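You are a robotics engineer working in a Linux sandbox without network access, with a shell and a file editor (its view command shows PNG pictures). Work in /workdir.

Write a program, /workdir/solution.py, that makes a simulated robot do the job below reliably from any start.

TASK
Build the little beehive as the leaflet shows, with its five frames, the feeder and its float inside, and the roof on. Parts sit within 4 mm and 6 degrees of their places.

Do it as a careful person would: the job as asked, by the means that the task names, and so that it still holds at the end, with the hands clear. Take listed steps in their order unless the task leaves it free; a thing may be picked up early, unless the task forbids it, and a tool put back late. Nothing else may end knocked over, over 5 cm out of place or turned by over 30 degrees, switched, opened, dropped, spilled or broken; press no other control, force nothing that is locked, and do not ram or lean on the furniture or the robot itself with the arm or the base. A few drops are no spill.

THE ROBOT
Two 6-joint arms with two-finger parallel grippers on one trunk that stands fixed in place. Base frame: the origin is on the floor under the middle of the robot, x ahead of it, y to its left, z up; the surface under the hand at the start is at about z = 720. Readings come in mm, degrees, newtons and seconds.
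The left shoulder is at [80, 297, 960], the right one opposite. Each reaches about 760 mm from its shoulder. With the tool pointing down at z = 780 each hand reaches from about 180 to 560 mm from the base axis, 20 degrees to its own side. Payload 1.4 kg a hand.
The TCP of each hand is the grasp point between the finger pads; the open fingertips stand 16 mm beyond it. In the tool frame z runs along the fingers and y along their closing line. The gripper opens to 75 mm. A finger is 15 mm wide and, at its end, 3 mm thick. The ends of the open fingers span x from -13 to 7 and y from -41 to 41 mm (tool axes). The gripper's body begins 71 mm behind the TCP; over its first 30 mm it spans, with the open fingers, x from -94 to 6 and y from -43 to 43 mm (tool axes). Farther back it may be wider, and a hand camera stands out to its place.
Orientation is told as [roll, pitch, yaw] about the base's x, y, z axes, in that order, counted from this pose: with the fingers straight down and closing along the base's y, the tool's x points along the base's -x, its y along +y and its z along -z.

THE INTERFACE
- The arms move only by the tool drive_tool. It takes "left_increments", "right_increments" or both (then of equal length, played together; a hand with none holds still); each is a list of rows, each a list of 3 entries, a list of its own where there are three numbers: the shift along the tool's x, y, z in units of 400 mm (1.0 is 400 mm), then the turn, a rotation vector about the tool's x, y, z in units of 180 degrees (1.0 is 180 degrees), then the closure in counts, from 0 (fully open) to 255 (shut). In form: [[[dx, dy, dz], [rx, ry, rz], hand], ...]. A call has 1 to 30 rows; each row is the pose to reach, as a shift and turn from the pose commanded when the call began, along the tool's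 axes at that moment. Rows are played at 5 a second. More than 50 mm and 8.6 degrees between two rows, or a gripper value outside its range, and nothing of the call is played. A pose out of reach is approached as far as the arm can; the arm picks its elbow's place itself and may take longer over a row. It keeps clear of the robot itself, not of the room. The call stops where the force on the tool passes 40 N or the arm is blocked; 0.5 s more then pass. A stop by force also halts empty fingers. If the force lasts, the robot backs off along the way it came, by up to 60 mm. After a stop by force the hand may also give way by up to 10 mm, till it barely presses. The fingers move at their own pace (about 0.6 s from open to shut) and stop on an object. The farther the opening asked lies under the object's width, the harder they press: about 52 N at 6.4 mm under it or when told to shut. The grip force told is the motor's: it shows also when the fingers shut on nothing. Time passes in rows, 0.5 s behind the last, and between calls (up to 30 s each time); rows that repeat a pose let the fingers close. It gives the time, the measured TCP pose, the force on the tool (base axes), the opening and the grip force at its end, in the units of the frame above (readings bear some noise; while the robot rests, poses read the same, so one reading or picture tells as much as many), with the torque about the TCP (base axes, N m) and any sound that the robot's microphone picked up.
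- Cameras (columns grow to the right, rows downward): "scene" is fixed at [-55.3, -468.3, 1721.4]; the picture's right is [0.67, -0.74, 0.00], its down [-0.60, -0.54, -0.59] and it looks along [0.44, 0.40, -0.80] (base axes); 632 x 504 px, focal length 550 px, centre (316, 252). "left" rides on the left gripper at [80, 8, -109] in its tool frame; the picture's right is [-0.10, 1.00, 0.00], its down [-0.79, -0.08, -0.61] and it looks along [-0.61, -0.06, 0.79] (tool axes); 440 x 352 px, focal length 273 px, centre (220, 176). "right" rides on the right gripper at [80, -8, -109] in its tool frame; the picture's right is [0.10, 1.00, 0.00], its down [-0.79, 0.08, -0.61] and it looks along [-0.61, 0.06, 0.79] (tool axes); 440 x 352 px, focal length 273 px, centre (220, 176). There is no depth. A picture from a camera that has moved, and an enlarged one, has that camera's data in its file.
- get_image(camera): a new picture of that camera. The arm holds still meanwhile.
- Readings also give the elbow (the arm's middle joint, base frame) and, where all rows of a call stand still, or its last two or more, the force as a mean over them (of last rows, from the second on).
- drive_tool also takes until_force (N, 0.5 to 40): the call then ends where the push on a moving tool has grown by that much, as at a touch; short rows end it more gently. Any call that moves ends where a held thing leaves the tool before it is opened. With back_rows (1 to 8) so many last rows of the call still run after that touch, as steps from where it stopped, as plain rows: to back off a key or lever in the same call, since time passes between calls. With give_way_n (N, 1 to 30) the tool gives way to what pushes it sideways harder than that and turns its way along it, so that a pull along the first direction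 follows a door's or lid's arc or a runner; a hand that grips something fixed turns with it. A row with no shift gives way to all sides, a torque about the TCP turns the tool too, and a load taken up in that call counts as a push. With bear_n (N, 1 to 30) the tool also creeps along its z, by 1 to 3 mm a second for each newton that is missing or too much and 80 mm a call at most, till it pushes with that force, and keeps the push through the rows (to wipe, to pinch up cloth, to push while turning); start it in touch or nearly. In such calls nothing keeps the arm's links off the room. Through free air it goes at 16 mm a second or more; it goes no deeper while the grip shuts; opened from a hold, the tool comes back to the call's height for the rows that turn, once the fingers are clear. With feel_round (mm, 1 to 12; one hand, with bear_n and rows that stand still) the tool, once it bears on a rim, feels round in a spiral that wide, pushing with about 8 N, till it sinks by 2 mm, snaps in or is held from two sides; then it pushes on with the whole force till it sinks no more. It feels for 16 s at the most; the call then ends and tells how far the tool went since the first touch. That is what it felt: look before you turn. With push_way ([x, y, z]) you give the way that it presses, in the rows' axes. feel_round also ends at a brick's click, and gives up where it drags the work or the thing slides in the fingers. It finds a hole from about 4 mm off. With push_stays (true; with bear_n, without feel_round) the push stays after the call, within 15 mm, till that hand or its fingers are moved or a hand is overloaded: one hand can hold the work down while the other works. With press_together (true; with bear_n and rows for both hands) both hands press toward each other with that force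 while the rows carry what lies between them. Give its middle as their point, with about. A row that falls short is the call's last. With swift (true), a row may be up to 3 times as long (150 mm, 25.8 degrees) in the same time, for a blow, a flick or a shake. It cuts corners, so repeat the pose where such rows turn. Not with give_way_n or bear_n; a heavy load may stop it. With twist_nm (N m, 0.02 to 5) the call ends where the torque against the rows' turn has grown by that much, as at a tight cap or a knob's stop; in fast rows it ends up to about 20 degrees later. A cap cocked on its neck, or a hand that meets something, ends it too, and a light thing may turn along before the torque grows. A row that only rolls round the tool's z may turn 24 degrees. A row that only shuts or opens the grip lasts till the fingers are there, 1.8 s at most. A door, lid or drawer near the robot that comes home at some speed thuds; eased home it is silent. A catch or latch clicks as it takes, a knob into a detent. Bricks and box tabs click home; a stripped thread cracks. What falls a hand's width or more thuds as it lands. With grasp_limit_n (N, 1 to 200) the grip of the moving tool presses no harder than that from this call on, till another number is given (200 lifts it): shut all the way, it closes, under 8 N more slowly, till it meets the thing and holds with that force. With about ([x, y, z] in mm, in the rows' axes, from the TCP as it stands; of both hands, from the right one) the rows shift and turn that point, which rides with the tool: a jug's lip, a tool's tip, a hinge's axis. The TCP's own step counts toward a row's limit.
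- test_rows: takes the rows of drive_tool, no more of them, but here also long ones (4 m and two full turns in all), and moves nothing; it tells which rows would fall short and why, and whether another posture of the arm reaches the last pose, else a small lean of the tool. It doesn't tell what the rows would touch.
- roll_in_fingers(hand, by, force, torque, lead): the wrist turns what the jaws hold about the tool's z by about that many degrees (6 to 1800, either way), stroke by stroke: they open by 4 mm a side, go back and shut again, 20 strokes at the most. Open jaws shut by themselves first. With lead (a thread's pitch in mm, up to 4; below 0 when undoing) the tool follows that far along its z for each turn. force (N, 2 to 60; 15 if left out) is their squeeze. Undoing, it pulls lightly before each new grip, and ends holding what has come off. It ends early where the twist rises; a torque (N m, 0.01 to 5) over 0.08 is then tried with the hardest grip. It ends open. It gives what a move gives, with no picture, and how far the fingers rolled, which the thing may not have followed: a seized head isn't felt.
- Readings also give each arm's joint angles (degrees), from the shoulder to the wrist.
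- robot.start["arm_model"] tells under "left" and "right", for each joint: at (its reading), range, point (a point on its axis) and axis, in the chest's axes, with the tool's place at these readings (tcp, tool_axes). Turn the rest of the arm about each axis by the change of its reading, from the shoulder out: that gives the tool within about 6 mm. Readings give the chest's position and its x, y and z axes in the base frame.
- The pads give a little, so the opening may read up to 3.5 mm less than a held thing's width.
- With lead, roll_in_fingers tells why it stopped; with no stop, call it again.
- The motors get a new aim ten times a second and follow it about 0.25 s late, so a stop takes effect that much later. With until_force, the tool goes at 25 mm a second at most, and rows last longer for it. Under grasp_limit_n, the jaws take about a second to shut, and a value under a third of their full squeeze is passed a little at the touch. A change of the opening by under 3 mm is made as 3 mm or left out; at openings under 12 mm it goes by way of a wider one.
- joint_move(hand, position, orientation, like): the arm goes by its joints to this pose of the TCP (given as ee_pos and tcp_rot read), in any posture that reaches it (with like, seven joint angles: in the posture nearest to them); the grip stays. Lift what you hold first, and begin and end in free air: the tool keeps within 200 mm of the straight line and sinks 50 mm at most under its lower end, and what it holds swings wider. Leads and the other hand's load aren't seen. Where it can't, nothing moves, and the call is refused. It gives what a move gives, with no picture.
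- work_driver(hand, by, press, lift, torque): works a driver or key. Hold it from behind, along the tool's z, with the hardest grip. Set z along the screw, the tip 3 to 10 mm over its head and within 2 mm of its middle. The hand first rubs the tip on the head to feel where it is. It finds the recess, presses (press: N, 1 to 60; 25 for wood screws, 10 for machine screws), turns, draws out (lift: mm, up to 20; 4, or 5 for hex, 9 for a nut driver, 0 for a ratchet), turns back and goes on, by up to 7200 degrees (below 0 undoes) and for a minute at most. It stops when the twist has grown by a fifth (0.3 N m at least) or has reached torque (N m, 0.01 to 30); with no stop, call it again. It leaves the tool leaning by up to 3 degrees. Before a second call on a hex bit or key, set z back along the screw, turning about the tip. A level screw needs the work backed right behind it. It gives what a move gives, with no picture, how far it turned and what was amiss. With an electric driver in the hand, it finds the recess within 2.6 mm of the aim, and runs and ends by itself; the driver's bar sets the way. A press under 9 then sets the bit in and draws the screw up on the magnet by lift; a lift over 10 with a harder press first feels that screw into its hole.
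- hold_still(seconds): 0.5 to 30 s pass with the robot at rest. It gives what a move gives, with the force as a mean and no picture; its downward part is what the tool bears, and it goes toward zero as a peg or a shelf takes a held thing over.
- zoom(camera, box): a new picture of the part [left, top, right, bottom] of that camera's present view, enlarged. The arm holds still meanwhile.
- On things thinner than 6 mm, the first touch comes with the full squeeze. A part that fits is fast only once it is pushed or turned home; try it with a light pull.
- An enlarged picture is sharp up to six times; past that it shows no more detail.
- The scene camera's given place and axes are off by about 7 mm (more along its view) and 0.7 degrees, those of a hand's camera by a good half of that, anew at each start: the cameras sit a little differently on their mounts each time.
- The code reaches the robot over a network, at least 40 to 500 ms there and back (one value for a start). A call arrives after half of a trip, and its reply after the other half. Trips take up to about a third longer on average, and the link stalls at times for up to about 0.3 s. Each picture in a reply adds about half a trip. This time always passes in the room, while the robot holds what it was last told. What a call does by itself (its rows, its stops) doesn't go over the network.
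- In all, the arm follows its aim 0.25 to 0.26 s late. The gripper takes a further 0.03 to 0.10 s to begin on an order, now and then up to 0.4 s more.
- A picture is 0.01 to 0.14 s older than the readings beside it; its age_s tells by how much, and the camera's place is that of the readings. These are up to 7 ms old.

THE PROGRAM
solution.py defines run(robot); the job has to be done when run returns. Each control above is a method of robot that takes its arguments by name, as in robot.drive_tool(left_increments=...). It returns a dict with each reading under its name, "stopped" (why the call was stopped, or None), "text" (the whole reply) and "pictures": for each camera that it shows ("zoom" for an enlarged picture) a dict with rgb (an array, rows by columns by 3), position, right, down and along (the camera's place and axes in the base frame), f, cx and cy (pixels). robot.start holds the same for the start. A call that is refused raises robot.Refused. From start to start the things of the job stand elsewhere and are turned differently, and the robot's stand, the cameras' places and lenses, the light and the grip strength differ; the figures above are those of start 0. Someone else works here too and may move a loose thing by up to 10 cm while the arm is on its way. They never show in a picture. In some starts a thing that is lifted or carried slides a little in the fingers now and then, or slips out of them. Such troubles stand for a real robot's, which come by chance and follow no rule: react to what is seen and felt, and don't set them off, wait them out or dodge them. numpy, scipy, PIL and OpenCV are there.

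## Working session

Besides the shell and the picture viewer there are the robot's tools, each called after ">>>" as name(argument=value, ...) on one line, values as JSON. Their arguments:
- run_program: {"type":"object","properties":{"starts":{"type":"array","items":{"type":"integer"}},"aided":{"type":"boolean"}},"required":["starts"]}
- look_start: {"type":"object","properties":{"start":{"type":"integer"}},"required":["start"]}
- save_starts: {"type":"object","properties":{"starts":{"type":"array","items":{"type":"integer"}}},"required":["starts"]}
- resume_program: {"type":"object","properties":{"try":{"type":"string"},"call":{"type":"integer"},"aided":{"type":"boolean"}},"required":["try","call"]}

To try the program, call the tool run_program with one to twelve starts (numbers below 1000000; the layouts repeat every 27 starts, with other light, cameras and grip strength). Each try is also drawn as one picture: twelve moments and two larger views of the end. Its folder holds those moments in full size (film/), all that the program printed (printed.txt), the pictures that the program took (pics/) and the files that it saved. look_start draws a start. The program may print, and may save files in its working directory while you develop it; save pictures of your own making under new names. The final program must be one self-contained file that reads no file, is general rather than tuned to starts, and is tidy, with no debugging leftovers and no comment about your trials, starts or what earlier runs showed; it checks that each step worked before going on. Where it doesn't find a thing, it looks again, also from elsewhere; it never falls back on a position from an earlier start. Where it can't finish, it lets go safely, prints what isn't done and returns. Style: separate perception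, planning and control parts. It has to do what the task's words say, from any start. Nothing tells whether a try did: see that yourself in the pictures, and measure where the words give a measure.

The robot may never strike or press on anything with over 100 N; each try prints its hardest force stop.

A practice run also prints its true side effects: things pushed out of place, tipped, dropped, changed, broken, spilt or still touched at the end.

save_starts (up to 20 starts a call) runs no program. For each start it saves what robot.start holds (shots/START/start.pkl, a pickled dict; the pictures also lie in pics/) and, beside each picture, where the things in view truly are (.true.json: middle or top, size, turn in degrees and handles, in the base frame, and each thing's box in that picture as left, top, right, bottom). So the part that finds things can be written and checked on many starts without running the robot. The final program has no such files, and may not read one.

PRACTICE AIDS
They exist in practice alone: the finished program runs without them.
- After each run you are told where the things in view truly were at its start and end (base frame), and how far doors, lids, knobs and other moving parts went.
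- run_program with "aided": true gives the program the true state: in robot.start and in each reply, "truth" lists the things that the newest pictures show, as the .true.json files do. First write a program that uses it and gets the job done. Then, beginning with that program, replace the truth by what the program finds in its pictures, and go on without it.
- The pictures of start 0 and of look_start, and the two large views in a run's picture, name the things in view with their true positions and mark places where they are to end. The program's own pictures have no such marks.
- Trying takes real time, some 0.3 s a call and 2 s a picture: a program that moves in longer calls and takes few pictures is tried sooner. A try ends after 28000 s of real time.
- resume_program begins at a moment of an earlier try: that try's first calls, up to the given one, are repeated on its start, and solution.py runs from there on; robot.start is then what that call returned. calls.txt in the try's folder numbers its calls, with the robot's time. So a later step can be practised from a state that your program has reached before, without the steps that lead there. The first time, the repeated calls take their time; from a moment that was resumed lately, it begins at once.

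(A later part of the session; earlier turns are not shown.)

```bash
cd /workdir; cat src/m5_search.py src/m6_plan.py
```

```text
from m4_track import *

# ======================================================================================
# Perception 3: taking pictures, and searching them for things whose place isn't known
# ======================================================================================


def table_colour(rgb):
    """The colour of the commonest light and nearly grey pixels."""
    colours = colour_features(cv2.GaussianBlur(rgb, (0, 0), 1.5)).reshape(-1, 3)
    colours, hue = colours[colours[:, 2] > np.percentile(colours[:, 2], 35)], np.array([0.07, -0.12])
    for radius in (0.1, 0.06, 0.04):
        distance = np.linalg.norm(colours[:, :2] - hue, axis=1)
        near = colours[distance <= max(radius, np.percentile(distance, 2))]
        hue = np.median(near[:, :2], axis=0)
    return np.median(near, axis=0)


def likeness(colours, material):
    """From 0 to 1: how well each colour suits a material, in the light or in the shade."""
    misfit = np.minimum(colour_misfit(colours, material, 0), colour_misfit(colours, material, 1))
    top, side = COLOUR[material, :, 2]
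    misfit += (np.maximum(np.maximum(colours[..., 2] - top - 0.2, side - 0.45 - colours[..., 2]), 0) / 0.15) ** 2
    return 1 / (1 + 0.04 * np.exp(np.minimum(misfit, 40) / 2))


class Search:
    """Looks for a group of shapes on the table by comparing drawings of it with a picture's colours."""

    def __init__(self, picture, group, known):
        self.picture, self.group = picture, group
        corners = np.concatenate([moved(T, shape.corners) for shape, T in group])
        self.corners = np.array(list(itertools.product(*zip(corners.min(0), corners.max(0)))))
        self.middle, self.length = self.corners.mean(0), np.ptp(corners, axis=0).max()
        axis = picture.rays(picture.size[None] / 2)[0]
        self.scale = picture.focal * max(-axis[2], 0.5) / (picture.camera.pose[2, 3] - TABLE)
        self.spacing = int(np.clip(self.length * self.scale / 45, 1, 8))
        small = picture.shrunk(self.spacing)
        colours = colour_features(cv2.GaussianBlur(small.rgb, (0, 0), 0.5)) - picture.table_colour
        coarse = max(1, 4 // self.spacing)
        pixels = small.pixels(coarse)
        covered = small.cast(known, pixels.reshape(-1, 2))[1].reshape(pixels.shape[:2]) >= 0
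        covered = cv2.resize(covered.astype(np.uint8), tuple(small.size), interpolation=cv2.INTER_NEAREST)
        self.free = 1 - cv2.dilate(covered, np.ones((3, 3))).astype(np.float32)
        table = likeness(colours, MATERIAL["table"])
        self.foreign = (1 - table) * self.free
        materials = {m for shape, _ in group for m in shape.material} - {MATERIAL["white"]}  # white is too like the table
        self.evidence = {m: (2 * likeness(colours, m) - 1 - table) * self.free for m in materials}
        self.alike = np.maximum(np.max(list(self.evidence.values()), axis=0), 0)
        self.small = small

    def _spot(self, uv):
        """The place at the group's middle height that shows at these pixels."""
        origin, rays = self.small.camera.pose[:3, 3], self.small.rays(uv)
        return origin + rays * ((TABLE + self.middle[2] - origin[2]) / np.minimum(rays[:, 2:], -0.05))

    def seeds(self, material, allowed, count):
        """Places with much of this material around them."""
        width = self.length * self.scale / self.spacing
        heat = cv2.GaussianBlur(np.maximum(self.evidence[material], 0), (0, 0), width / 7).ravel()
        spots = self._spot(self.small.pixels(1).reshape(-1, 2))
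        heat = heat * allowed(spots)
        for _ in range(count):
            if heat.max() < 0.06:
                return
            spot = spots[heat.argmax()]
            heat = heat * (np.linalg.norm(spots - spot, axis=1) > max(0.45 * self.length, 25))
            yield spot

    def _pose(self, spot, yaw):
        return on_table(*spot[:2], yaw) @ shift(-self.middle[0], -self.middle[1], 0)

    def compare(self, spot, yaw, leeway):
        """Score, best place within leeway (a share of the length), and the share of the group in view."""
        T = self._pose(spot, yaw)
        outline = self.small.project(moved(T, self.corners))[0]
        low, high = np.floor(outline.min(0)).astype(int) - 6, np.ceil(outline.max(0)).astype(int) + 6
        if (high - low).max() > 200:
            return -np.inf, spot, 0.0
        pixels = self.small.pixels(1, low, high)
        _, owner, material, _ = self.small.cast([(shape, T @ local) for shape, local in self.group], pixels.reshape(-1, 2))
        inside, material = (owner >= 0).reshape(pixels.shape[:2]), material.reshape(pixels.shape[:2])
        around = (cv2.dilate(inside.astype(np.uint8), np.ones((5, 5))) > 0) & ~inside
        reach = max(1, int(leeway * (high - low).max()))
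        window = self.small.pixels(1, low - reach, high + reach).astype(np.float32) - 0.5

        def total(image, mask):
            return cv2.matchTemplate(cv2.remap(image, window, None, cv2.INTER_NEAREST), mask.astype(np.float32), cv2.TM_CCORR)

        score = sum(total(image, inside & (material == m)) for m, image in self.evidence.items()) - 0.7 * total(self.alike, around)
        if self.length < 100:
            farther = cv2.dilate(inside.astype(np.uint8), np.ones((11, 11))) > (inside | around)
            score -= total(self.foreign, farther) * inside.sum() / max(farther.sum(), 1)
        row, column = np.unravel_index(score.argmax(), score.shape)
        found = self._spot(self.small.project(spot)[0][None] + [column - reach, row - reach])[0]
        telling = inside & (material != MATERIAL["white"])
        area = max(telling.sum(), 1)
        return score.max() / area, found, total(self.free, telling)[row, column] / area

    def best_near(self, spot, yaws):
        """Score, share in view and pose of the best fit near this place, for each good yaw."""
        results = sorted(((*self.compare(spot, yaw, 0.3), yaw) for yaw in yaws), key=lambda r: -r[0])
        for _, spot, _, yaw in results[:3]:
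            for turn_by in (5, 2.5) if len(yaws) > 1 else (0, 0):
                score, spot, share, yaw = max(((*self.compare(spot, a, 0.08), a) for a in {yaw - turn_by, yaw, yaw + turn_by}), key=lambda r: r[0])
            yield score, share, self._pose(spot, yaw)


# For the search: a thing's telling material and the yaws that look different. A thing is sought
# only when those of the stages before it are found, since it could be mistaken for a part of them.
LOOKS = {
    "wall rack": ("blue", [0]), "frame rack": ("pine", [0]), "floor": ("wood", range(0, 360, 15)),
    "roof": ("felt", range(0, 180, 15)), "runner rack": ("wood", [0]), "crown board": ("pine", range(0, 180, 15)),
    "entrance block": ("red", range(0, 180, 15)), "float": ("pine", range(0, 180, 10)), "cork": ("cork", [0]),
}
STAGES = (("wall rack", "frame rack", "floor"), ("roof", "runner rack", "crown board"), SMALL)


def within_work(spots):
    return (spots[:, 0] > 140) & (spots[:, 0] < 720) & (np.abs(spots[:, 1]) < 950)


class Eyes:
    # How far a thing may have gone unnoticed and still be followed: on the table, and in the fingers.
    NUDGE, SLIP = spread((7, 7, 0), (0, 0, 4)), spread((6, 0.2, 6), (0.3, 7, 0.3))

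    def __init__(self, robot, belief):
        self.robot, self.belief = robot, belief
        self.lenses = robot.start["pictures"]
        self.table_colours = {name: table_colour(lens["rgb"]) for name, lens in self.lenses.items()}

    def picture_from(self, name, data):
        return Picture(self.belief.cameras[name], data["rgb"], data["f"], (data["cx"], data["cy"]), self.table_colours[name])

    def take(self, name, around=None):
        """A picture, enlarged as far as these points still show in it."""
        whole = self.picture_from(name, self.lenses[name])
        if around is not None:
            uv = np.clip(whole.project(around)[0], 0, whole.size)
            share = max(((np.ptp(uv, axis=0) + 12) / whole.size).max(), 1 / 5)
            if share < 0.85:
                low = np.clip((uv.min(0) + uv.max(0) - whole.size * share) / 2, 0, whole.size * (1 - share))
                box = [float(edge) for edge in (*low, *(low + whole.size * share))]
                return self.picture_from(name, self.robot.zoom(camera=name, box=box)["pictures"]["zoom"])
        return self.picture_from(name, self.robot.get_image(camera=name)["pictures"][name])

    def fit(self, picture):
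        """Fits the picture; things that don't show where they are believed to be get no say."""
        fit = Fit(self.belief, picture).run()
        doubtful = (fit.support < 0.3) & (fit.count > 0)
        if fit.count[doubtful].sum() > 12:
            fit.undo()
            fit.run(trust=1.0 - doubtful)
        return fit

    def loosen(self, thing, share):
        """Allows for a share of a nudge or, if the thing is held, of a slip."""
        if isinstance(thing.parent, ArmModel):
            self.belief.loosen(thing, share * self.SLIP, inv(thing.local) @ shift(0, 0, 8))
        elif thing.parent is None:
            self.belief.loosen(thing, share * self.NUDGE)

    def look(self, name, around=None, shaky=()):
        """Corrects the belief by one picture; shaky things that don't show in their place are sought near it."""
        picture = self.take(name, around)
        fit = self.fit(picture)
        amiss = [thing for thing in shaky if fit.denies(self.belief.family(thing))]
        if amiss:
            fit.undo()
            for thing in amiss:
                self.loosen(thing, 1.0)
            fit = self.fit(picture)
        fit.settle()
        return fit

    def _try_pose(self, picture, thing, pose):
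        """Sets a thing on the table, on the line of sight to this pose, and fits the picture."""
        self.belief.put(thing, None, pose, spread((40, 40, 0.1), (0.03, 0.03, 1.5 if thing.name in RACKS else 4)))
        frame = shift(*thing.shape.middle)
        frame[:3, :3] = pose[:3, :3].T @ picture.camera.pose[:3, :3]
        self.belief.observe(thing, picture.camera, inv(picture.camera.pose) @ pose, spread((4, 4, np.inf), np.inf), frame)
        return Fit(self.belief, picture).run()

    def find(self, picture, thing, allowed=within_work):
        """Searches a picture for a lost thing; puts it where it shows, if its edges bear that out."""
        material, yaws = LOOKS[thing.name]
        family, before = self.belief.family(thing), thing.local
        group = [(member.shape, inv(thing.pose) @ member.pose) for member in family]
        search = Search(picture, group, [(other.shape, other.pose) for other in self.belief.known()] + self.belief.robot_shapes())
        guesses = [guess for spot in search.seeds(MATERIAL[material], allowed, 4) for guess in search.best_near(spot, yaws)]
        best, best_rating = None, 0
        guesses = [(score, pose) for score, share, pose in guesses if share > 0.6 and score > 0.25 * share and allowed(pose[None, :3, 3])[0]]
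        for score, pose in sorted(guesses, key=lambda guess: -guess[0])[:4]:
            cov = self.belief.cov.copy()
            fit = self._try_pose(picture, thing, pose)
            support, count = fit.seen(family)
            if support > 0.55 and count >= 8 and support + score > best_rating:
                best, best_rating = pose, support + score
            fit.undo()
            self.belief.cov, thing.local, thing.lost = cov, before, True
        if best is not None:
            self._try_pose(picture, thing, best).settle()
        return best is not None
from m5_search import *

# ======================================================================================
# Planning 1: ways and viewpoints that are within reach and clear of everything
# ======================================================================================


def surface_points(shape, spacing):
    points = []
    for low, high in zip(shape.low, shape.high):
        grid = np.array(list(itertools.product(*(np.linspace(a, b, int(np.ceil((b - a) / spacing)) + 1) for a, b in zip(low, high)))))
        points.append(grid[((grid == low) | (grid == high)).any(1)])
    return np.concatenate(points)


FINGER_POINTS = {sign: surface_points(shape, 12) for sign, shape in FINGERS.items()}
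PALM_POINTS = surface_points(PALM, 18)
LINK_POINTS = {k: surface_points(LINKS[k], 30) for k in (2, 3)}
SKIN = {shape: surface_points(shape, 9) for shape in SHAPES.values()}


def hand_points(opening):
    return np.concatenate([PALM_POINTS] + [FINGER_POINTS[sign] + [0, sign * opening / 2, 0] for sign in (-1, 1)])


def clearance(points, shapes, most=40.0):
    """Least distance of the points from the shapes, up to most."""
    low, high = points.min(0), points.max(0)
    for shape, T in shapes:
        corners = moved(T, shape.corners)
        reach = max(most, 0)
        if (corners.min(0) < high + reach).all() and (corners.max(0) > low - reach).all():
            local = (points - T[:3, 3]) @ T[:3, :3]
            near = local[((local > shape.bounds[0] - reach) & (local < shape.bounds[1] + reach)).all(1)]
            if len(near):
                most = min(most, shape.distance(near).min())
    return most


def joint_way(side, start, goal):
    """Tool poses on the straight way in joint space, without the start."""
    a, b = joint_angles(side, start), joint_angles(side, goal)
    count = int(np.ceil(max(np.abs(b - a).max() / 4, gap(start, goal)[0] / 25, 1)))
    return [tool_at(side, a + (b - a) * k / count) for k in range(1, count)] + [goal]


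def tool_at(side, angles):
    return link_poses(shift(*SHOULDER[side]), angles)[-1]


def tucked(side, pan, roll=0.0):
    """The hand high and near the shoulder."""
    return tool_at(side, [pan, -5, 80, 75, 0, roll])


PARKED = {"left": tucked("left", 70), "right": tucked("right", -70)}
TABLE_TOP = (Shape([((-500, 1500), (-1500, 1500), (0, TABLE), "table")], []), np.eye(4))
UNSEEN = Shape([((-500, 1500), (-1500, 1500), (0, TABLE + 150), "table"), ((520, 1500), (-1500, 1500), (0, TABLE + 320), "table")], [])


def surroundings(belief):
    """The fixed things that the belief doesn't hold; the leaflet can't stand where a small part lies."""
    rack = belief.things["runner rack"]
    if rack.lost:
        return [(TRUNK, np.eye(4)), (UNSEEN, np.eye(4))]
    small = [thing for thing in belief.known() if thing.name in SMALL and thing.parent is None]
    behind = max([0] + [thing.corners[:, 0].max() + 10 - rack.pose[0, 3] - BACKDROP.low[0, 0] for thing in small])
    return [(TRUNK, np.eye(4)), (BACKDROP, rack.pose @ shift(behind))]


class Space:
    """What one arm, with its opening and a load in a grasp, has to keep clear of."""

    def __init__(self, belief, side, opening, load=None, grasp=None, ignore=()):
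        self.side, self.arm = side, belief.arms[side]
        carried = [] if load is None else belief.family(load)
        self.fixed = [TABLE_TOP] + surroundings(belief)
        self.fixed += [(thing.shape, thing.pose) for thing in belief.known() if thing not in carried and thing not in ignore]
        self.other_arm = [part for arm in belief.arms.values() if arm is not self.arm for part in arm.shapes()]
        self.hand = np.concatenate([hand_points(opening)] + [moved(inv(load.pose @ grasp) @ thing.pose, SKIN[thing.shape]) for thing in carried])

    def points(self, tool):
        links = link_poses(shift(*SHOULDER[self.side]), joint_angles(self.side, tool))
        return np.concatenate([moved(tool, self.hand)] + [moved(links[k], local) for k, local in LINK_POINTS.items()])

    def room(self, tool, most=40.0):
        points = self.points(tool)
        return min(clearance(points, self.fixed, most), clearance(points, self.other_arm, most + 20) - 20)

    def off_trunk(self, tool):
        """The robot won't let its hand come nearer to its trunk than a few millimetres."""
        return clearance(moved(tool, self.hand), [(TRUNK, np.eye(4))], 10) > 8

    def alone(self):
        """The same space, once the other arm has made way."""
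        self.other_arm = []
        return self

    def _is_clear(self, way):
        """Whether the way keeps a margin, which may be small only straight above its two ends."""
        along = np.r_[0, np.cumsum([np.linalg.norm((b - a)[:2, 3]) + 2 * gap(a, b)[1] for a, b in zip(way, way[1:])])]
        needed = np.minimum(self.room(way[0], 5) + 0.15 * along, self.room(way[-1], 5) + 0.15 * (along[-1] - along))
        order = np.argsort(np.abs(along - along[-1] / 2))
        return all(self.room(way[k], 17) > min(needed[k] - 1.5, 16) for k in order)

    def _raised(self, tool, height):
        """Straight up to this height, as far as the arm reaches."""
        rises = np.arange(10, height - tool[2, 3] + 10, 10)
        return lifted(tool, max(itertools.takewhile(lambda rise: self.arm.slack(lifted(tool, rise)) > 2, rises), default=0))

    def route(self, start, goal):
        """Tool poses from the start to the goal, or None."""
        for height, tucks in ((0, 0), (900, 0), (940, 0), (990, 0), (990, 1), (990, 2), (990, 3), (0, 1), (0, 3)):
            up, down = self._raised(start, height), self._raised(goal, height)
            stops = [up] + [tucked(self.side, *joint_angles(self.side, T)[[0, 5]]) for bit, T in ((1, up), (2, down)) if tucks & bit] + [down]
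            way = [start] + between(start, up, 20, 5)
            way += [T for a, b in zip(stops, stops[1:]) for T in joint_way(self.side, a, b)] + between(down, goal, 20, 5)
            if self._is_clear(way):
                return way[1:]
        return None


def viewpoints(belief, side, target, distance, elevation, bearing=None):
    """Tool poses from which the hand camera sees the target past the fingers, the best suited first."""
    arm = belief.arms[side]
    toward = target - SHOULDER[side]
    yaw, lean, tilt, far = (g.ravel() for g in np.meshgrid(np.arctan2(toward[1], toward[0]) / DEG + np.arange(-105, 106, 15),
                                                           np.arange(-40, 61, 10), np.arange(-45, 46, 15), distance * np.array([0.85, 1, 1.2])))
    tools = turn("z", yaw) @ turn("x", tilt) @ turn("y", -lean) @ DOWN
    rays = (tools @ arm.mount)[:, :3, :3] @ (np.array([0, -0.3, 1]) / np.hypot(0.3, 1))
    cameras = target - rays * far[:, None]
    tools[:, :3, 3] = cameras - (tools @ arm.mount)[:, :3, 3]
    room = arm.slack(tools)
    cost = np.abs(np.arcsin(-rays[:, 2]) / DEG - elevation) + 40 * np.abs(np.log(far / distance)) + 0.05 * np.abs(tilt) - 0.3 * np.minimum(room, 20)
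    if bearing is not None:
        cost += 0.5 * np.abs((np.arctan2(rays[:, 1], rays[:, 0]) / DEG - bearing + 180) % 360 - 180)
    in_sight = cast([(TRUNK, np.eye(4))], target, -rays)[1] < 0
    return [tools[k] for k in np.argsort(cost) if room[k] > 6 and in_sight[k] and tools[k, 2, 3] > TABLE + 190]
```

```bash
cd /workdir; cat src/m7_steps.py src/m8_site.py src/m9_hand.py
```

```text
from m6_plan import *

# ======================================================================================
# Planning 2: the leaflet's steps, and which hand takes a part how
# ======================================================================================


class Grips:
    """Ways to hold a thing, as tool poses in its axes, each with a cost in degrees of slack.

    With a skew the open hand comes in rolled and turned by that much, and the thing yields as the fingers shut.
    """

    def __init__(self, width, opening, spots, offsets=(0,), yaws=(0, 180), leans=(-20, -10, 0, 8, 16, 24, 32, 40), rolls=(0,), turns=(0,)):
        self.width, self.opening = width, opening
        ways = list(itertools.product(spots, offsets, yaws, leans, itertools.product(rolls, turns)))
        tips = DOWN @ shift(0, 0, -16)
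        self.held = np.array([spot @ shift(offset) @ turn("z", yaw) @ turn("y", -lean) @ tips for spot, offset, yaw, lean, _ in ways])
        self.open = np.array([spot @ shift(offset) @ turn("z", yaw + skew[1]) @ turn("x", skew[0]) @ turn("y", -lean) @ tips
                              for spot, offset, yaw, lean, skew in ways])
        self.costs = np.array([0.06 * abs(offset) + 0.05 * abs(lean) + 0.4 * abs(skew[0]) + 0.2 * abs(skew[1]) for _, offset, _, lean, skew in ways])


class Step:
    """A part, its place in the hive's axes, and its way in.

    The part comes down from stroke above its entry, where it is let go. Rims are the heights above
    the entry at which it meets a narrow opening; guides are the parts that make up that opening.
    """

    def __init__(self, name, grips, place, stroke, rims, guides=(), entry=None, spins=(0, 180)):
        self.name, self.grips, self.place, self.stroke, self.rims, self.guides = name, grips, place, stroke, rims, guides
        self.entry, self.spins = place if entry is None else entry, turn("z", spins)

    def fitting(self):
        """For each spin and grip: whether the hand has room in the hive as built so far."""
        built = [(SHAPES["floor"], np.eye(4))] + [(SHAPES[KIND[step.name]], step.place) for step in STEPS[:STEPS.index(self)]]
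        hand = hand_points(self.grips.width + 1)
        return np.array([[clearance(moved(self.entry @ spin @ tool, hand), built, 2) > -0.5 for tool in self.grips.held] for spin in self.spins])


def leaflet():
    across, back = turn("z", 90), turn("z", 180)
    end_wall = Grips(10, 28, [shift(0, 0, 95)], (0, -20, 20))
    long_wall = Grips(10, 28, [shift(0, 0, 96)], (0, -25, 25, -50, 50))
    steps = [Step(f"end wall {k + 1}", end_wall, shift(x, 0, FLOOR_TOP) @ across, 125, [WALL_HEIGHT])
             for k, x in enumerate((END_WALL_X, -END_WALL_X))]
    steps += [Step("back wall", long_wall, shift(0, LONG_WALL_Y, FLOOR_TOP), 125, [WALL_HEIGHT], spins=[0]),
              Step("front wall", long_wall, shift(0, -LONG_WALL_Y, FLOOR_TOP) @ back, 125, [WALL_HEIGHT], spins=[0])]
    # There is no room for a finger between block and wall, so the block goes in leaning and rights itself.
    steps += [Step("entrance block", Grips(12, 32, [shift(0, 0, 21)], (0, -15, 15), leans=range(-32, 33, 8)), shift(0, -89.4, FLOOR_TOP),
                   25, [6], entry=shift(0, -87.2, 26.8) @ turn("x", 26))]
    # A runner is let go as soon as it stands in its slot, where the finger still clears the wall.
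    runner = Grips(3.8, 20, [shift(0, 0, 23.5)], (0, -30, 30), leans=(-16, -8, 0, 8, 16, 24, 32))
    for k, (wall, y) in enumerate((("back wall", LONG_WALL_Y - SLOT_Y), ("front wall", SLOT_Y - LONG_WALL_Y))):
        steps += [Step(f"runner {k + 1}", runner, shift(0, y, FLOOR_TOP + SLOT_BOTTOM), 42, [4], [wall],
                       entry=shift(0, y, FLOOR_TOP + LEDGE_TOP - 4))]
    runners, hung = ("runner 1", "runner 2"), FLOOR_TOP + SLOT_BOTTOM + NOTCH_BOTTOM - LUG_BOTTOM
    frame = Grips(14, 26, [shift(0, 0, 83)], (0, -15, 15))
    steps += [Step(f"frame {k + 1}", frame, shift(30 * k - 75, 0, hung) @ across, 114, [10], runners) for k in range(5)]
    steps += [Step("feeder", Grips(22, 34, [shift(0, 0, 80)], (0, -15, 15)), shift(75, 0, hung) @ across, 114, [10], runners),
              Step("float", Grips(12, 32, [shift(0, 0, 6.5)], (0, -20, 20), leans=range(-32, 33, 8)), shift(75, 0, hung + 3) @ across,
                   28, [], ["feeder"], entry=shift(75, 0, hung + 90) @ across)]
    battens = [shift(x, 0, 16) @ across for x in (-50, 50)]
    steps += [Step("crown board", Grips(13.6, 34, battens, (0, -20, 20, -40, 40)), shift(0, 0, POST_TOP - 6), 20, [6]),
              Step("cork", Grips(34, 50, [shift(0, 0, 15.5)], yaws=range(0, 360, 30), leans=range(-24, 41, 8)), shift(0, 0, POST_TOP - 6.7),
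                   42, [12], ["crown board"], spins=range(0, 360, 90)),
              Step("roof", Grips(17.2, 38, [shift(0, 0, 55)]), shift(0, 0, 106.7), 58, [28], ["crown board"])]
    return steps


STEPS = leaflet()
HOVER, LEAST_SLACK = 40.0, 2.0

# Grips that need only bring a part to a better spot on the bench.
ROUGH_GRIPS = {
    "entrance block": Grips(12, 32, [shift(0, 0, 16)], (0, -28, 28), leans=range(-30, 31, 15), rolls=(0, -12, 12, -24, 24)),
    "float": Grips(12, 28, [shift(0, 0, 6.5)], (0, -20, 20, -38, 38), leans=range(-30, 31, 15), rolls=(0, -10, 10, -18, 18)),
    "cork": Grips(34, 48, [shift(0, 0, 14)], yaws=range(0, 360, 15), leans=range(-32, 41, 8)),
    "crown board": Grips(13.6, 50, [shift(x, 0, z) @ turn("z", 90) for x in (-50, 50) for z in (17, 21.5)], (0, -45, 45), leans=(0, 30),
                         rolls=(0, -10, 10), turns=(0, -20, 20, -35, 35)),
    "roof": Grips(17.2, 52, [shift(0, 0, 57)], leans=(0, 20, 35), rolls=(0, -10, 10), turns=(0, -20, 20, -35, 35)),
}


def slack_over(arm, tools, rise):
    """The slack that an arm has both at these tool poses and so far above them."""
    return np.minimum(arm.slack(tools), arm.slack(lifted(tools, rise)))


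def slack_at(arm, entries, grasps, stroke):
    """The slack that an arm has both at a part's entry and at the start of its stroke."""
    return np.minimum(arm.slack(entries @ grasps), arm.slack(entries @ shift(0, 0, stroke) @ grasps))


def ease(slack):
    """How easy a move is; slack beyond a dozen degrees adds little."""
    return np.minimum(slack, 12 + 0.2 * (slack - 12))


def grasps_at_hand(belief, thing, grips, gone=()):
    """For each hand that reaches the thing as it lies: which of the grips it can take, their slack and their cost."""
    for side, arm in belief.arms.items():
        tools = thing.pose @ grips.open
        slack = slack_over(arm, tools, HOVER)
        cramped = thing.parent is not None and arm.slack(lifted(tools, thing.shape.bounds[1, 2] + 15)) < LEAST_SLACK
        space = Space(belief, side, grips.opening, ignore=gone).alone()
        free = [k for k in np.nonzero(slack > LEAST_SLACK)[0] if space.room(tools[k], 3) > 1.2 and space.off_trunk(tools[k])]
        if free:
            yield side, np.array(free), slack[free], (grips.costs + 2.0 * cramped)[free]


class Transfer:
    """A hand, its grip of a part, which target it goes to, and the tool's way there."""

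    def __init__(self, side, grips, grip, target, way):
        self.side, self.grips, self.grip, self.target, self.way = side, grips, grip, target, way


def plan_transfer(belief, thing, grips, targets, stroke):
    """The easiest way to bring a thing down onto one of these poses (base frame), or None."""
    options = []
    for side, free, slack, costs in grasps_at_hand(belief, thing, grips):
        both = np.minimum(slack, slack_at(belief.arms[side], targets[:, None], grips.held[free], stroke))
        merit = np.where(both > LEAST_SLACK, ease(both) - costs - 0.05 * np.arange(len(targets))[:, None], -np.inf)
        options += [(merit[target, k], side, grip, target) for k, grip in enumerate(free)
                    for target in np.argsort(-merit[:, k])[:4] if merit[target, k] > -np.inf]
    for _, side, grip, target in sorted(options, key=lambda option: -option[0])[:150]:
        start, goal = thing.pose @ grips.open[grip], targets[target] @ grips.held[grip]
        hover = targets[target] @ shift(0, 0, stroke) @ grips.held[grip]
        empty = Space(belief, side, grips.width + 1, ignore=[thing]).alone()
        if empty.room(goal, 3) > -0.8 and empty.off_trunk(goal):
            way = Space(belief, side, grips.width, thing, grips.held[grip]).alone().route(lifted(start, HOVER), hover)
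            if way is not None:
                return Transfer(side, grips, grip, target, [start, lifted(start, HOVER)] + way + [goal])
    return None
from m7_steps import *

# ======================================================================================
# Planning 3: where the hive should stand. No one site suits both arms for every step,
# so the hive is slid on the bench when the steps to come are easier elsewhere.
# ======================================================================================

OUTLINE = np.array([T[:2, 3] for a, b in itertools.pairwise(
    [(-117, 87), (117, 87), (117, -87), (70, -87), (70, -125), (-70, -125), (-70, -87), (-117, -87), (-117, 87)])
    for T in between(shift(*a), shift(*b), 10, 1)])
HAND_CORNERS = np.array([(x, y, z) for x, half, z in ((-94, 44, -62), (9, 44, -62), (-94, 44, -105), (9, 44, -105),
                                                       (-150, 36, -130), (-150, 36, -200), (102, 24, -103))
                         for y in (-half, half)], float)


def ground_distance(points, thing):
    """Distance on the table from points to a thing's outline, below zero inside."""
    T, (low, high) = thing.pose, thing.shape.bounds[:, :2]
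    local = (points - T[:2, 3]) @ T[:2, :2]
    x, y = np.moveaxis(np.maximum(low - local, local - high), -1, 0)
    return np.hypot(np.maximum(x, 0), np.maximum(y, 0)) + np.minimum(np.maximum(x, y), 0)


def bench_limits(belief):
    """Least and greatest x at which something may stand."""
    x = belief.things["runner rack"].pose[0, 3]
    return max(TRUNK.high[0, 0] + 10, x + BENCH_FRONT), x + BACKDROP.low[0, 0]


def bystanders(belief, but):
    return [thing for thing in belief.known() if thing.parent is None and thing is not but]


class Sites:
    """A grid of poses to which the hive could be slid; the first is where it stands."""

    MARGIN, MOVE_COST, LATER_MOVE_COST, ASIDE_COST = 6.0, 0.7, 2.5, 0.8

    def __init__(self, belief):
        self.belief = belief
        floor = belief.things["floor"]
        near, far = bench_limits(belief)
        x, y = floor.pose[:2, 3]
        xs = np.arange(min(np.ceil((near + 60 - x) / 15), 0), max((far - 80 - x) / 15, 0) + 0.1)
        cells = np.array(sorted(itertools.product(xs, range(-32, 33), range(36)), key=any), int)
        poses = on_table(x + 15 * cells[:, 0], y + 10 * cells[:, 1], yaw_of(floor.pose) + 10 * cells[:, 2])
        large = [thing for thing in bystanders(belief, floor) if thing.name not in SMALL]
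        roomy = np.min([ground_distance(poses[:, :2, 3], thing) for thing in large], axis=0) > 80
        cells, poses = cells[roomy], poses[roomy]
        outlines = OUTLINE @ poses[:, :2, :2].transpose(0, 2, 1) + poses[:, None, :2, 3]
        rooms = [ground_distance(outlines, thing).min(1) for thing in large]
        rooms += [outlines[..., 0].min(1) - max(TRUNK.high[0, 0] + 10, near - 30), far - outlines[..., 0].max(1)]
        free = np.all([room >= min(self.MARGIN, room[0]) for room in rooms], axis=0)
        self.cells, self.poses, self.room = cells[free], poses[free], np.min(rooms, axis=0)[free]
        self.small = {thing: ground_distance(outlines[free], thing).min(1) for thing in bystanders(belief, floor) if thing.name in SMALL}

    def _ways(self, staying):
        """Cost of the way to each site past these small things, and each site's forerunner on it."""
        index = {cell: k for k, cell in enumerate(map(tuple, self.cells))
                 if all(self.small[thing][k] >= min(10, self.small[thing][0]) for thing in staying)}
        moves = [move for move in itertools.product((-1, 0, 1), repeat=3) if move > (0, 0, 0)]
        links = [(k, index[cell], np.linalg.norm([15 * dx, 10 * dy, 20 * da])) for (x, y, a), k in index.items()
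                 for dx, dy, da in moves for cell in [(x + dx, y + dy, (a + da) % 36)] if cell in index]
        a, b, length = np.array(links + [(0, 0, 0)]).T
        a, b = a.astype(int), b.astype(int)
        tightness = 1 + (np.maximum(22 - np.min([self.room] + [self.small[thing] for thing in staying], axis=0), 0) / 10) ** 2
        graph = sparse.coo_matrix((length * (tightness[a] + tightness[b]) / 2000, (a, b)), (len(self.cells),) * 2)
        return csgraph.dijkstra(graph, directed=False, indices=0, return_predecessors=True)

    def _leaves_room(self, tools, opening):
        """For each site and tool pose: whether the hand stays clear of the hive."""
        hand, room = hand_points(opening)[::5], np.ones((len(self.poses), len(tools)), bool)
        for k, tool in enumerate(tools):
            points = moved(tool, hand)
            points = points[points[:, 2] < TABLE + POST_TOP + 12, :2]
            near = np.linalg.norm(self.poses[:, :2, 3] - tool[:2, 3], axis=1) < 310
            local = np.abs((points - self.poses[near, None, :2, 3]) @ self.poses[near, :2, :2])
            room[near, k] = ((local[..., 0] > 125) | (local[..., 1] > 95)).all(1)
        return room

    def _ease_of_placing(self, step, side, chosen):
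        """For each site and each of the chosen grips: the slack at the part's entry, with the best spin."""
        obstacles = surroundings(self.belief)
        if step.name == "entrance block":
            obstacles += [(thing.shape, thing.pose) for thing in self.belief.known() if thing.line[-1].name == "frame rack"]
        best = np.full((len(self.poses), len(chosen)), -np.inf)
        for spin, fitting in zip(step.spins, step.fitting):
            entries, grasps = (self.poses @ step.entry @ spin)[:, None], step.grips.held[chosen]
            slack = np.where(fitting[chosen], slack_at(self.belief.arms[side], entries, grasps, step.stroke), -np.inf)
            site, grip = np.nonzero(slack > np.maximum(best, 0))
            goals = entries[site, 0] @ grasps[grip]
            corners = HAND_CORNERS @ goals[:, :3, :3].transpose(0, 2, 1) + goals[:, None, :3, 3]
            corners[..., :2] += step.stroke * entries[site, :, :2, 2]
            for shape, T in obstacles:
                local = moved(inv(T), corners)
                near = np.nonzero(((local > shape.bounds[0] - 12) & (local < shape.bounds[1] + 12)).all(2).any(1))[0]
                hit = near[((local[near, :, None] > shape.low - 12) & (local[near, :, None] < shape.high + 12)).all(3).any((1, 2))]
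                slack[site[hit], grip[hit]] = -np.inf
            best = np.maximum(best, slack)
        return best

    def _strains(self, step, gone):
        """How awkward a step is at each site (0 if easy, about 1 if just possible): as its part lies, and once it is set aside."""
        belief, thing, grips = self.belief, self.belief.things[step.name], step.grips
        direct, aside, fetchable = np.zeros((3, len(self.poses)))
        for side, free, slack, costs in grasps_at_hand(belief, thing, grips, gone):
            kept = np.argsort(costs - ease(slack))[:50]
            eases = ease(np.minimum(slack[kept], self._ease_of_placing(step, side, free[kept]))) - 0.5 * costs[kept]
            direct = np.maximum(direct, np.where(self._leaves_room(thing.pose @ grips.open[free[kept]], grips.opening), eases, 0).max(1))
        if thing.name in SMALL or (thing.name in ROUGH_GRIPS and direct.max() < 3):
            rough = ROUGH_GRIPS[thing.name]
            for side, free, _, _ in grasps_at_hand(belief, thing, rough, gone):
                plain = np.argsort(grips.costs)[:36]
                aside = np.maximum(aside, (ease(self._ease_of_placing(step, side, plain)) - 0.5 * grips.costs[plain]).max(1))
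                fetchable += self._leaves_room(thing.pose @ rough.open[free[::1 + len(free) // 60]], rough.opening).any(1)
        wanted = min(10.0, max(direct.max(), aside.max()))
        direct, aside = (np.where(best > min(3.0, 0.7 * wanted), (np.maximum(wanted - best, 0) / 7) ** 2, 50.0) for best in (direct, aside))
        return np.minimum(direct, aside + self.ASIDE_COST + 50 * (fetchable == 0)), aside + 50 * (fetchable[0] == 0)

    def choose(self, steps):
        """The poses along which to slide the hive before these steps, and the small things to set aside first."""
        things = [self.belief.things[step.name] for step in steps]
        hive = self.belief.family(self.belief.things["floor"])
        strains = [self._strains(step, hive + things[:k]) for k, step in enumerate(steps)]
        plans = []
        for aside in itertools.chain(*(itertools.combinations(self.small, count) for count in range(len(self.small) + 1))):
            later = np.zeros(len(self.poses))
            for thing, strain in zip(things[::-1], strains[::-1]):
                here = strain[thing in aside] + later
                later = np.minimum(here, here.min() + self.LATER_MOVE_COST * (4 if thing.name in ("cork", "roof") else 1))
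            cost, forerunner = self._ways([thing for thing in self.small if thing not in aside])
            cost = cost + here + self.MOVE_COST * (cost > 0) + self.ASIDE_COST * len(aside)
            plans.append((cost.min(), cost.argmin(), forerunner, aside))
        _, site, forerunner, aside = min(plans, key=lambda plan: plan[0])
        path = [site]
        while path[0]:
            path.insert(0, forerunner[path[0]])
        return self.poses[path], aside


def plan_slide(belief, path):
    """The hand, the part that it grips, its grips and the grasp (hive axes) that go farthest along the path, and how far."""
    floor = belief.things["floor"]
    family = belief.family(floor)
    posts = [shift(x * END_WALL_X, y * LONG_WALL_Y, POST_TOP - 26) for x in (-1, 1) for y in (-1, 1)]
    handles = [(floor, Grips(21.6, 44, posts, yaws=range(0, 360, 90), leans=(-10, 0, 10, 20, 30)))]
    handles += [(thing, Grips(10, 22, [shift(0, 0, 99)], (0, -30, 30))) for thing in family if "wall" in thing.name]
    handles += [(thing, STEPS[-3].grips) for thing in family if thing.name == "crown board"]
    options = []
    for (thing, grips), (side, arm) in itertools.product(handles, belief.arms.items()):
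        grasps = inv(floor.pose) @ thing.pose @ grips.held
        slack = np.minimum.accumulate(slack_over(arm, path[:, None] @ grasps, HOVER))
        for grasp, cost, left in zip(grasps, grips.costs, slack.T):
            reach = int((left > 4).sum())
            if reach > 1:
                options.append((3 * reach + ease(left[reach - 1]) - cost, side, thing, grips, grasp, reach))
    for _, side, thing, grips, grasp, reach in sorted(options, key=lambda option: -option[0]):
        if Space(belief, side, grips.opening).alone().room(floor.pose @ grasp, 3) > 1.5:
            space = Space(belief, side, grips.opening, ignore=family).alone()
            if all(space.room(T @ grasp, 12) > 10 for T in path[1:reach]):
                return side, thing, grips, grasp, reach
    return None


def spots_aside(belief, step, path):
    """Free poses on the bench for a part, clear of the hive's path; first those from which its step is easiest."""
    thing, grips = belief.things[step.name], step.grips
    near, far = bench_limits(belief)
    x, y, yaw = (g.ravel() for g in np.meshgrid(np.arange(near + 40, far, 25), np.arange(-800, 801, 25), np.arange(0, 180, 45)))
    poses = on_table(x, y, yaw + yaw_of(thing.pose))
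    outline = SKIN[thing.shape][::7, :2] @ poses[:, :2, :2].transpose(0, 2, 1) + poses[:, None, :2, 3]
    others = [other for other in bystanders(belief, thing) if other.name != "floor"]
    room = np.min([ground_distance(outline, other).min(1) for other in others], axis=0)
    off_path = np.linalg.norm(poses[:, None, :2, 3] - path[:, :2, 3], axis=2) - np.linalg.norm(OUTLINE, axis=1).max() - thing.shape.bounds[1, 0]
    free = (room > 20) & (off_path.min(1) > 15) & (outline[..., 0].min(1) > near + 20) & (outline[..., 0].max(1) < far + 60)
    poses, room, off_site = poses[free], room[free], off_path[free, -1]
    merit = np.zeros(len(poses))
    for arm in belief.arms.values():
        placing = np.where(step.fitting, slack_at(arm, (path[-1] @ step.entry @ step.spins)[:, None], grips.held, step.stroke), 0).max(0)
        picking = slack_over(arm, poses[:, None] @ grips.held, HOVER)
        merit = np.maximum(merit, ease(np.minimum(picking, np.maximum(placing, 3))).max(1) / 12 + 0.5 * (picking > 8).mean(1))
    merit += np.minimum(room, 70) / 150 + np.minimum(off_site, 110) / 150 + np.minimum(poses[:, 0, 3], 290) / 100
    return poses[np.argsort(np.linalg.norm(poses[:, :2, 3] - thing.pose[:2, 3], axis=1) / 700 - merit)]
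from m8_site import *

# ======================================================================================
# Control 1: one arm
# ======================================================================================


class Trouble(Exception):
    """A step didn't go as planned."""


class Hand:
    """Moves one arm by true poses of its tool and keeps the belief up with it."""

    FAST, SLOW, CREEP = (45.0, 8.0), (14.0, 3.0), (3.0, 0.8)

    def __init__(self, robot, belief, side):
        self.robot, self.belief, self.side, self.model = robot, belief, side, belief.arms[side]
        self.command = self.aim = self.model.reading
        self.closure, self.load = 0, None
        self.trim = np.zeros(6)

    @property
    def pose(self):
        return self.model.pose

    @property
    def opening(self):
        return self.model.opening

    def space(self):
        return Space(self.belief, self.side, self.opening, self.load, self.load and inv(self.load.local))

    def _play(self, commands, slow, jolt, **options):
        """Plays commanded poses; returns why the robot stopped, if it did."""
        for first in range(0, len(commands), 30):
            chunk = commands[first:first + 30]
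            twists = [twist_of(inv(self.command) @ T) for T in chunk]
            rows = [[(t[:3] / 400).tolist(), (t[3:] / np.pi).tolist(), self.closure] for t in twists]
            reply = self.robot.drive_tool(**{self.side + "_increments": rows}, **options)
            reading, stopped = tool_reading(reply, self.side), reply["stopped"]
            self.model.opening = reply[self.side + "_grip_width"]
            self.belief.arm_moved(self.side, chunk[:-1] * (not stopped) + [reading], slow and not stopped, jolt)
            self.command = reading if stopped or "bear_n" in options else chunk[-1]
            if stopped:
                return stopped
        return None

    def _trimmed(self, reading):
        command = step(np.r_[0, 0, 0, self.trim[3:]]) @ reading
        command[:3, 3] = reading[:3, 3] + self.trim[:3]
        return command

    def move(self, *legs, jolt=0.0, **options):
        """Goes straight to each of these poses in turn; a leg is a pose and a pace."""
        commands, last = [self.command], self.pose
        for goal, pace in legs:
            for T in between(last, goal, 25, 5):
                self.aim = self.model.command_for(T)
                commands += between(commands[-1], self._trimmed(self.aim), *pace)
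            last = goal
        return self._play(commands[1:], True, jolt, **options)

    def learn(self):
        """Trims later commands by what the last move, in free air, fell short of its aim."""
        reading = self.model.reading
        turned = twist_of(self.aim @ inv(reading))[3:]
        self.trim = np.clip(self.trim + 0.85 * np.r_[self.aim[:3, 3] - reading[:3, 3], turned], -spread(8, 3), spread(8, 3))

    def grip(self, opening, **options):
        closure = int(round(255 * (1 - np.clip(opening, 0, 75) / 75)))
        if closure != self.closure:
            self.closure = closure
            self._play([self.command] * 3, True, 0.05, **options)
        return self.opening

    def bear(self, force, feel=None):
        """Creeps straight down till it pushes with this force; with feel (mm) it seeks an opening that far around."""
        options = {} if feel is None else {"feel_round": feel}
        way = self.command[:3, :3].T @ (self.model.command_for(lifted(self.pose, -30))[:3, 3] - self.model.reading[:3, 3])
        return self._play([self.command] * (1 if feel else 5), True, 0.1, bear_n=force, push_way=(way / np.linalg.norm(way)).tolist(), **options)

    def travel(self, goal):
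        way = self.space().route(self.pose, goal)
        if way is None:
            raise Trouble(f"no clear way for the {self.side} hand")
        rows, last = [], self.command
        commands = [self.model.command_for(T) for T in way]
        for command, following in zip(commands, commands[1:] + [None]):
            if following is None or (np.array(gap(last, following)) > self.FAST).any():
                rows += between(last, command, *self.FAST)
                last = command
        self.trim, self.aim = np.zeros(6), last
        stopped = self._play(rows, False, 0.0)
        if stopped or gap(self.model.reading, last)[0] > 20:
            self.command = self.model.reading
            raise Trouble(f"the {self.side} hand didn't get where it was sent: {stopped}")
```

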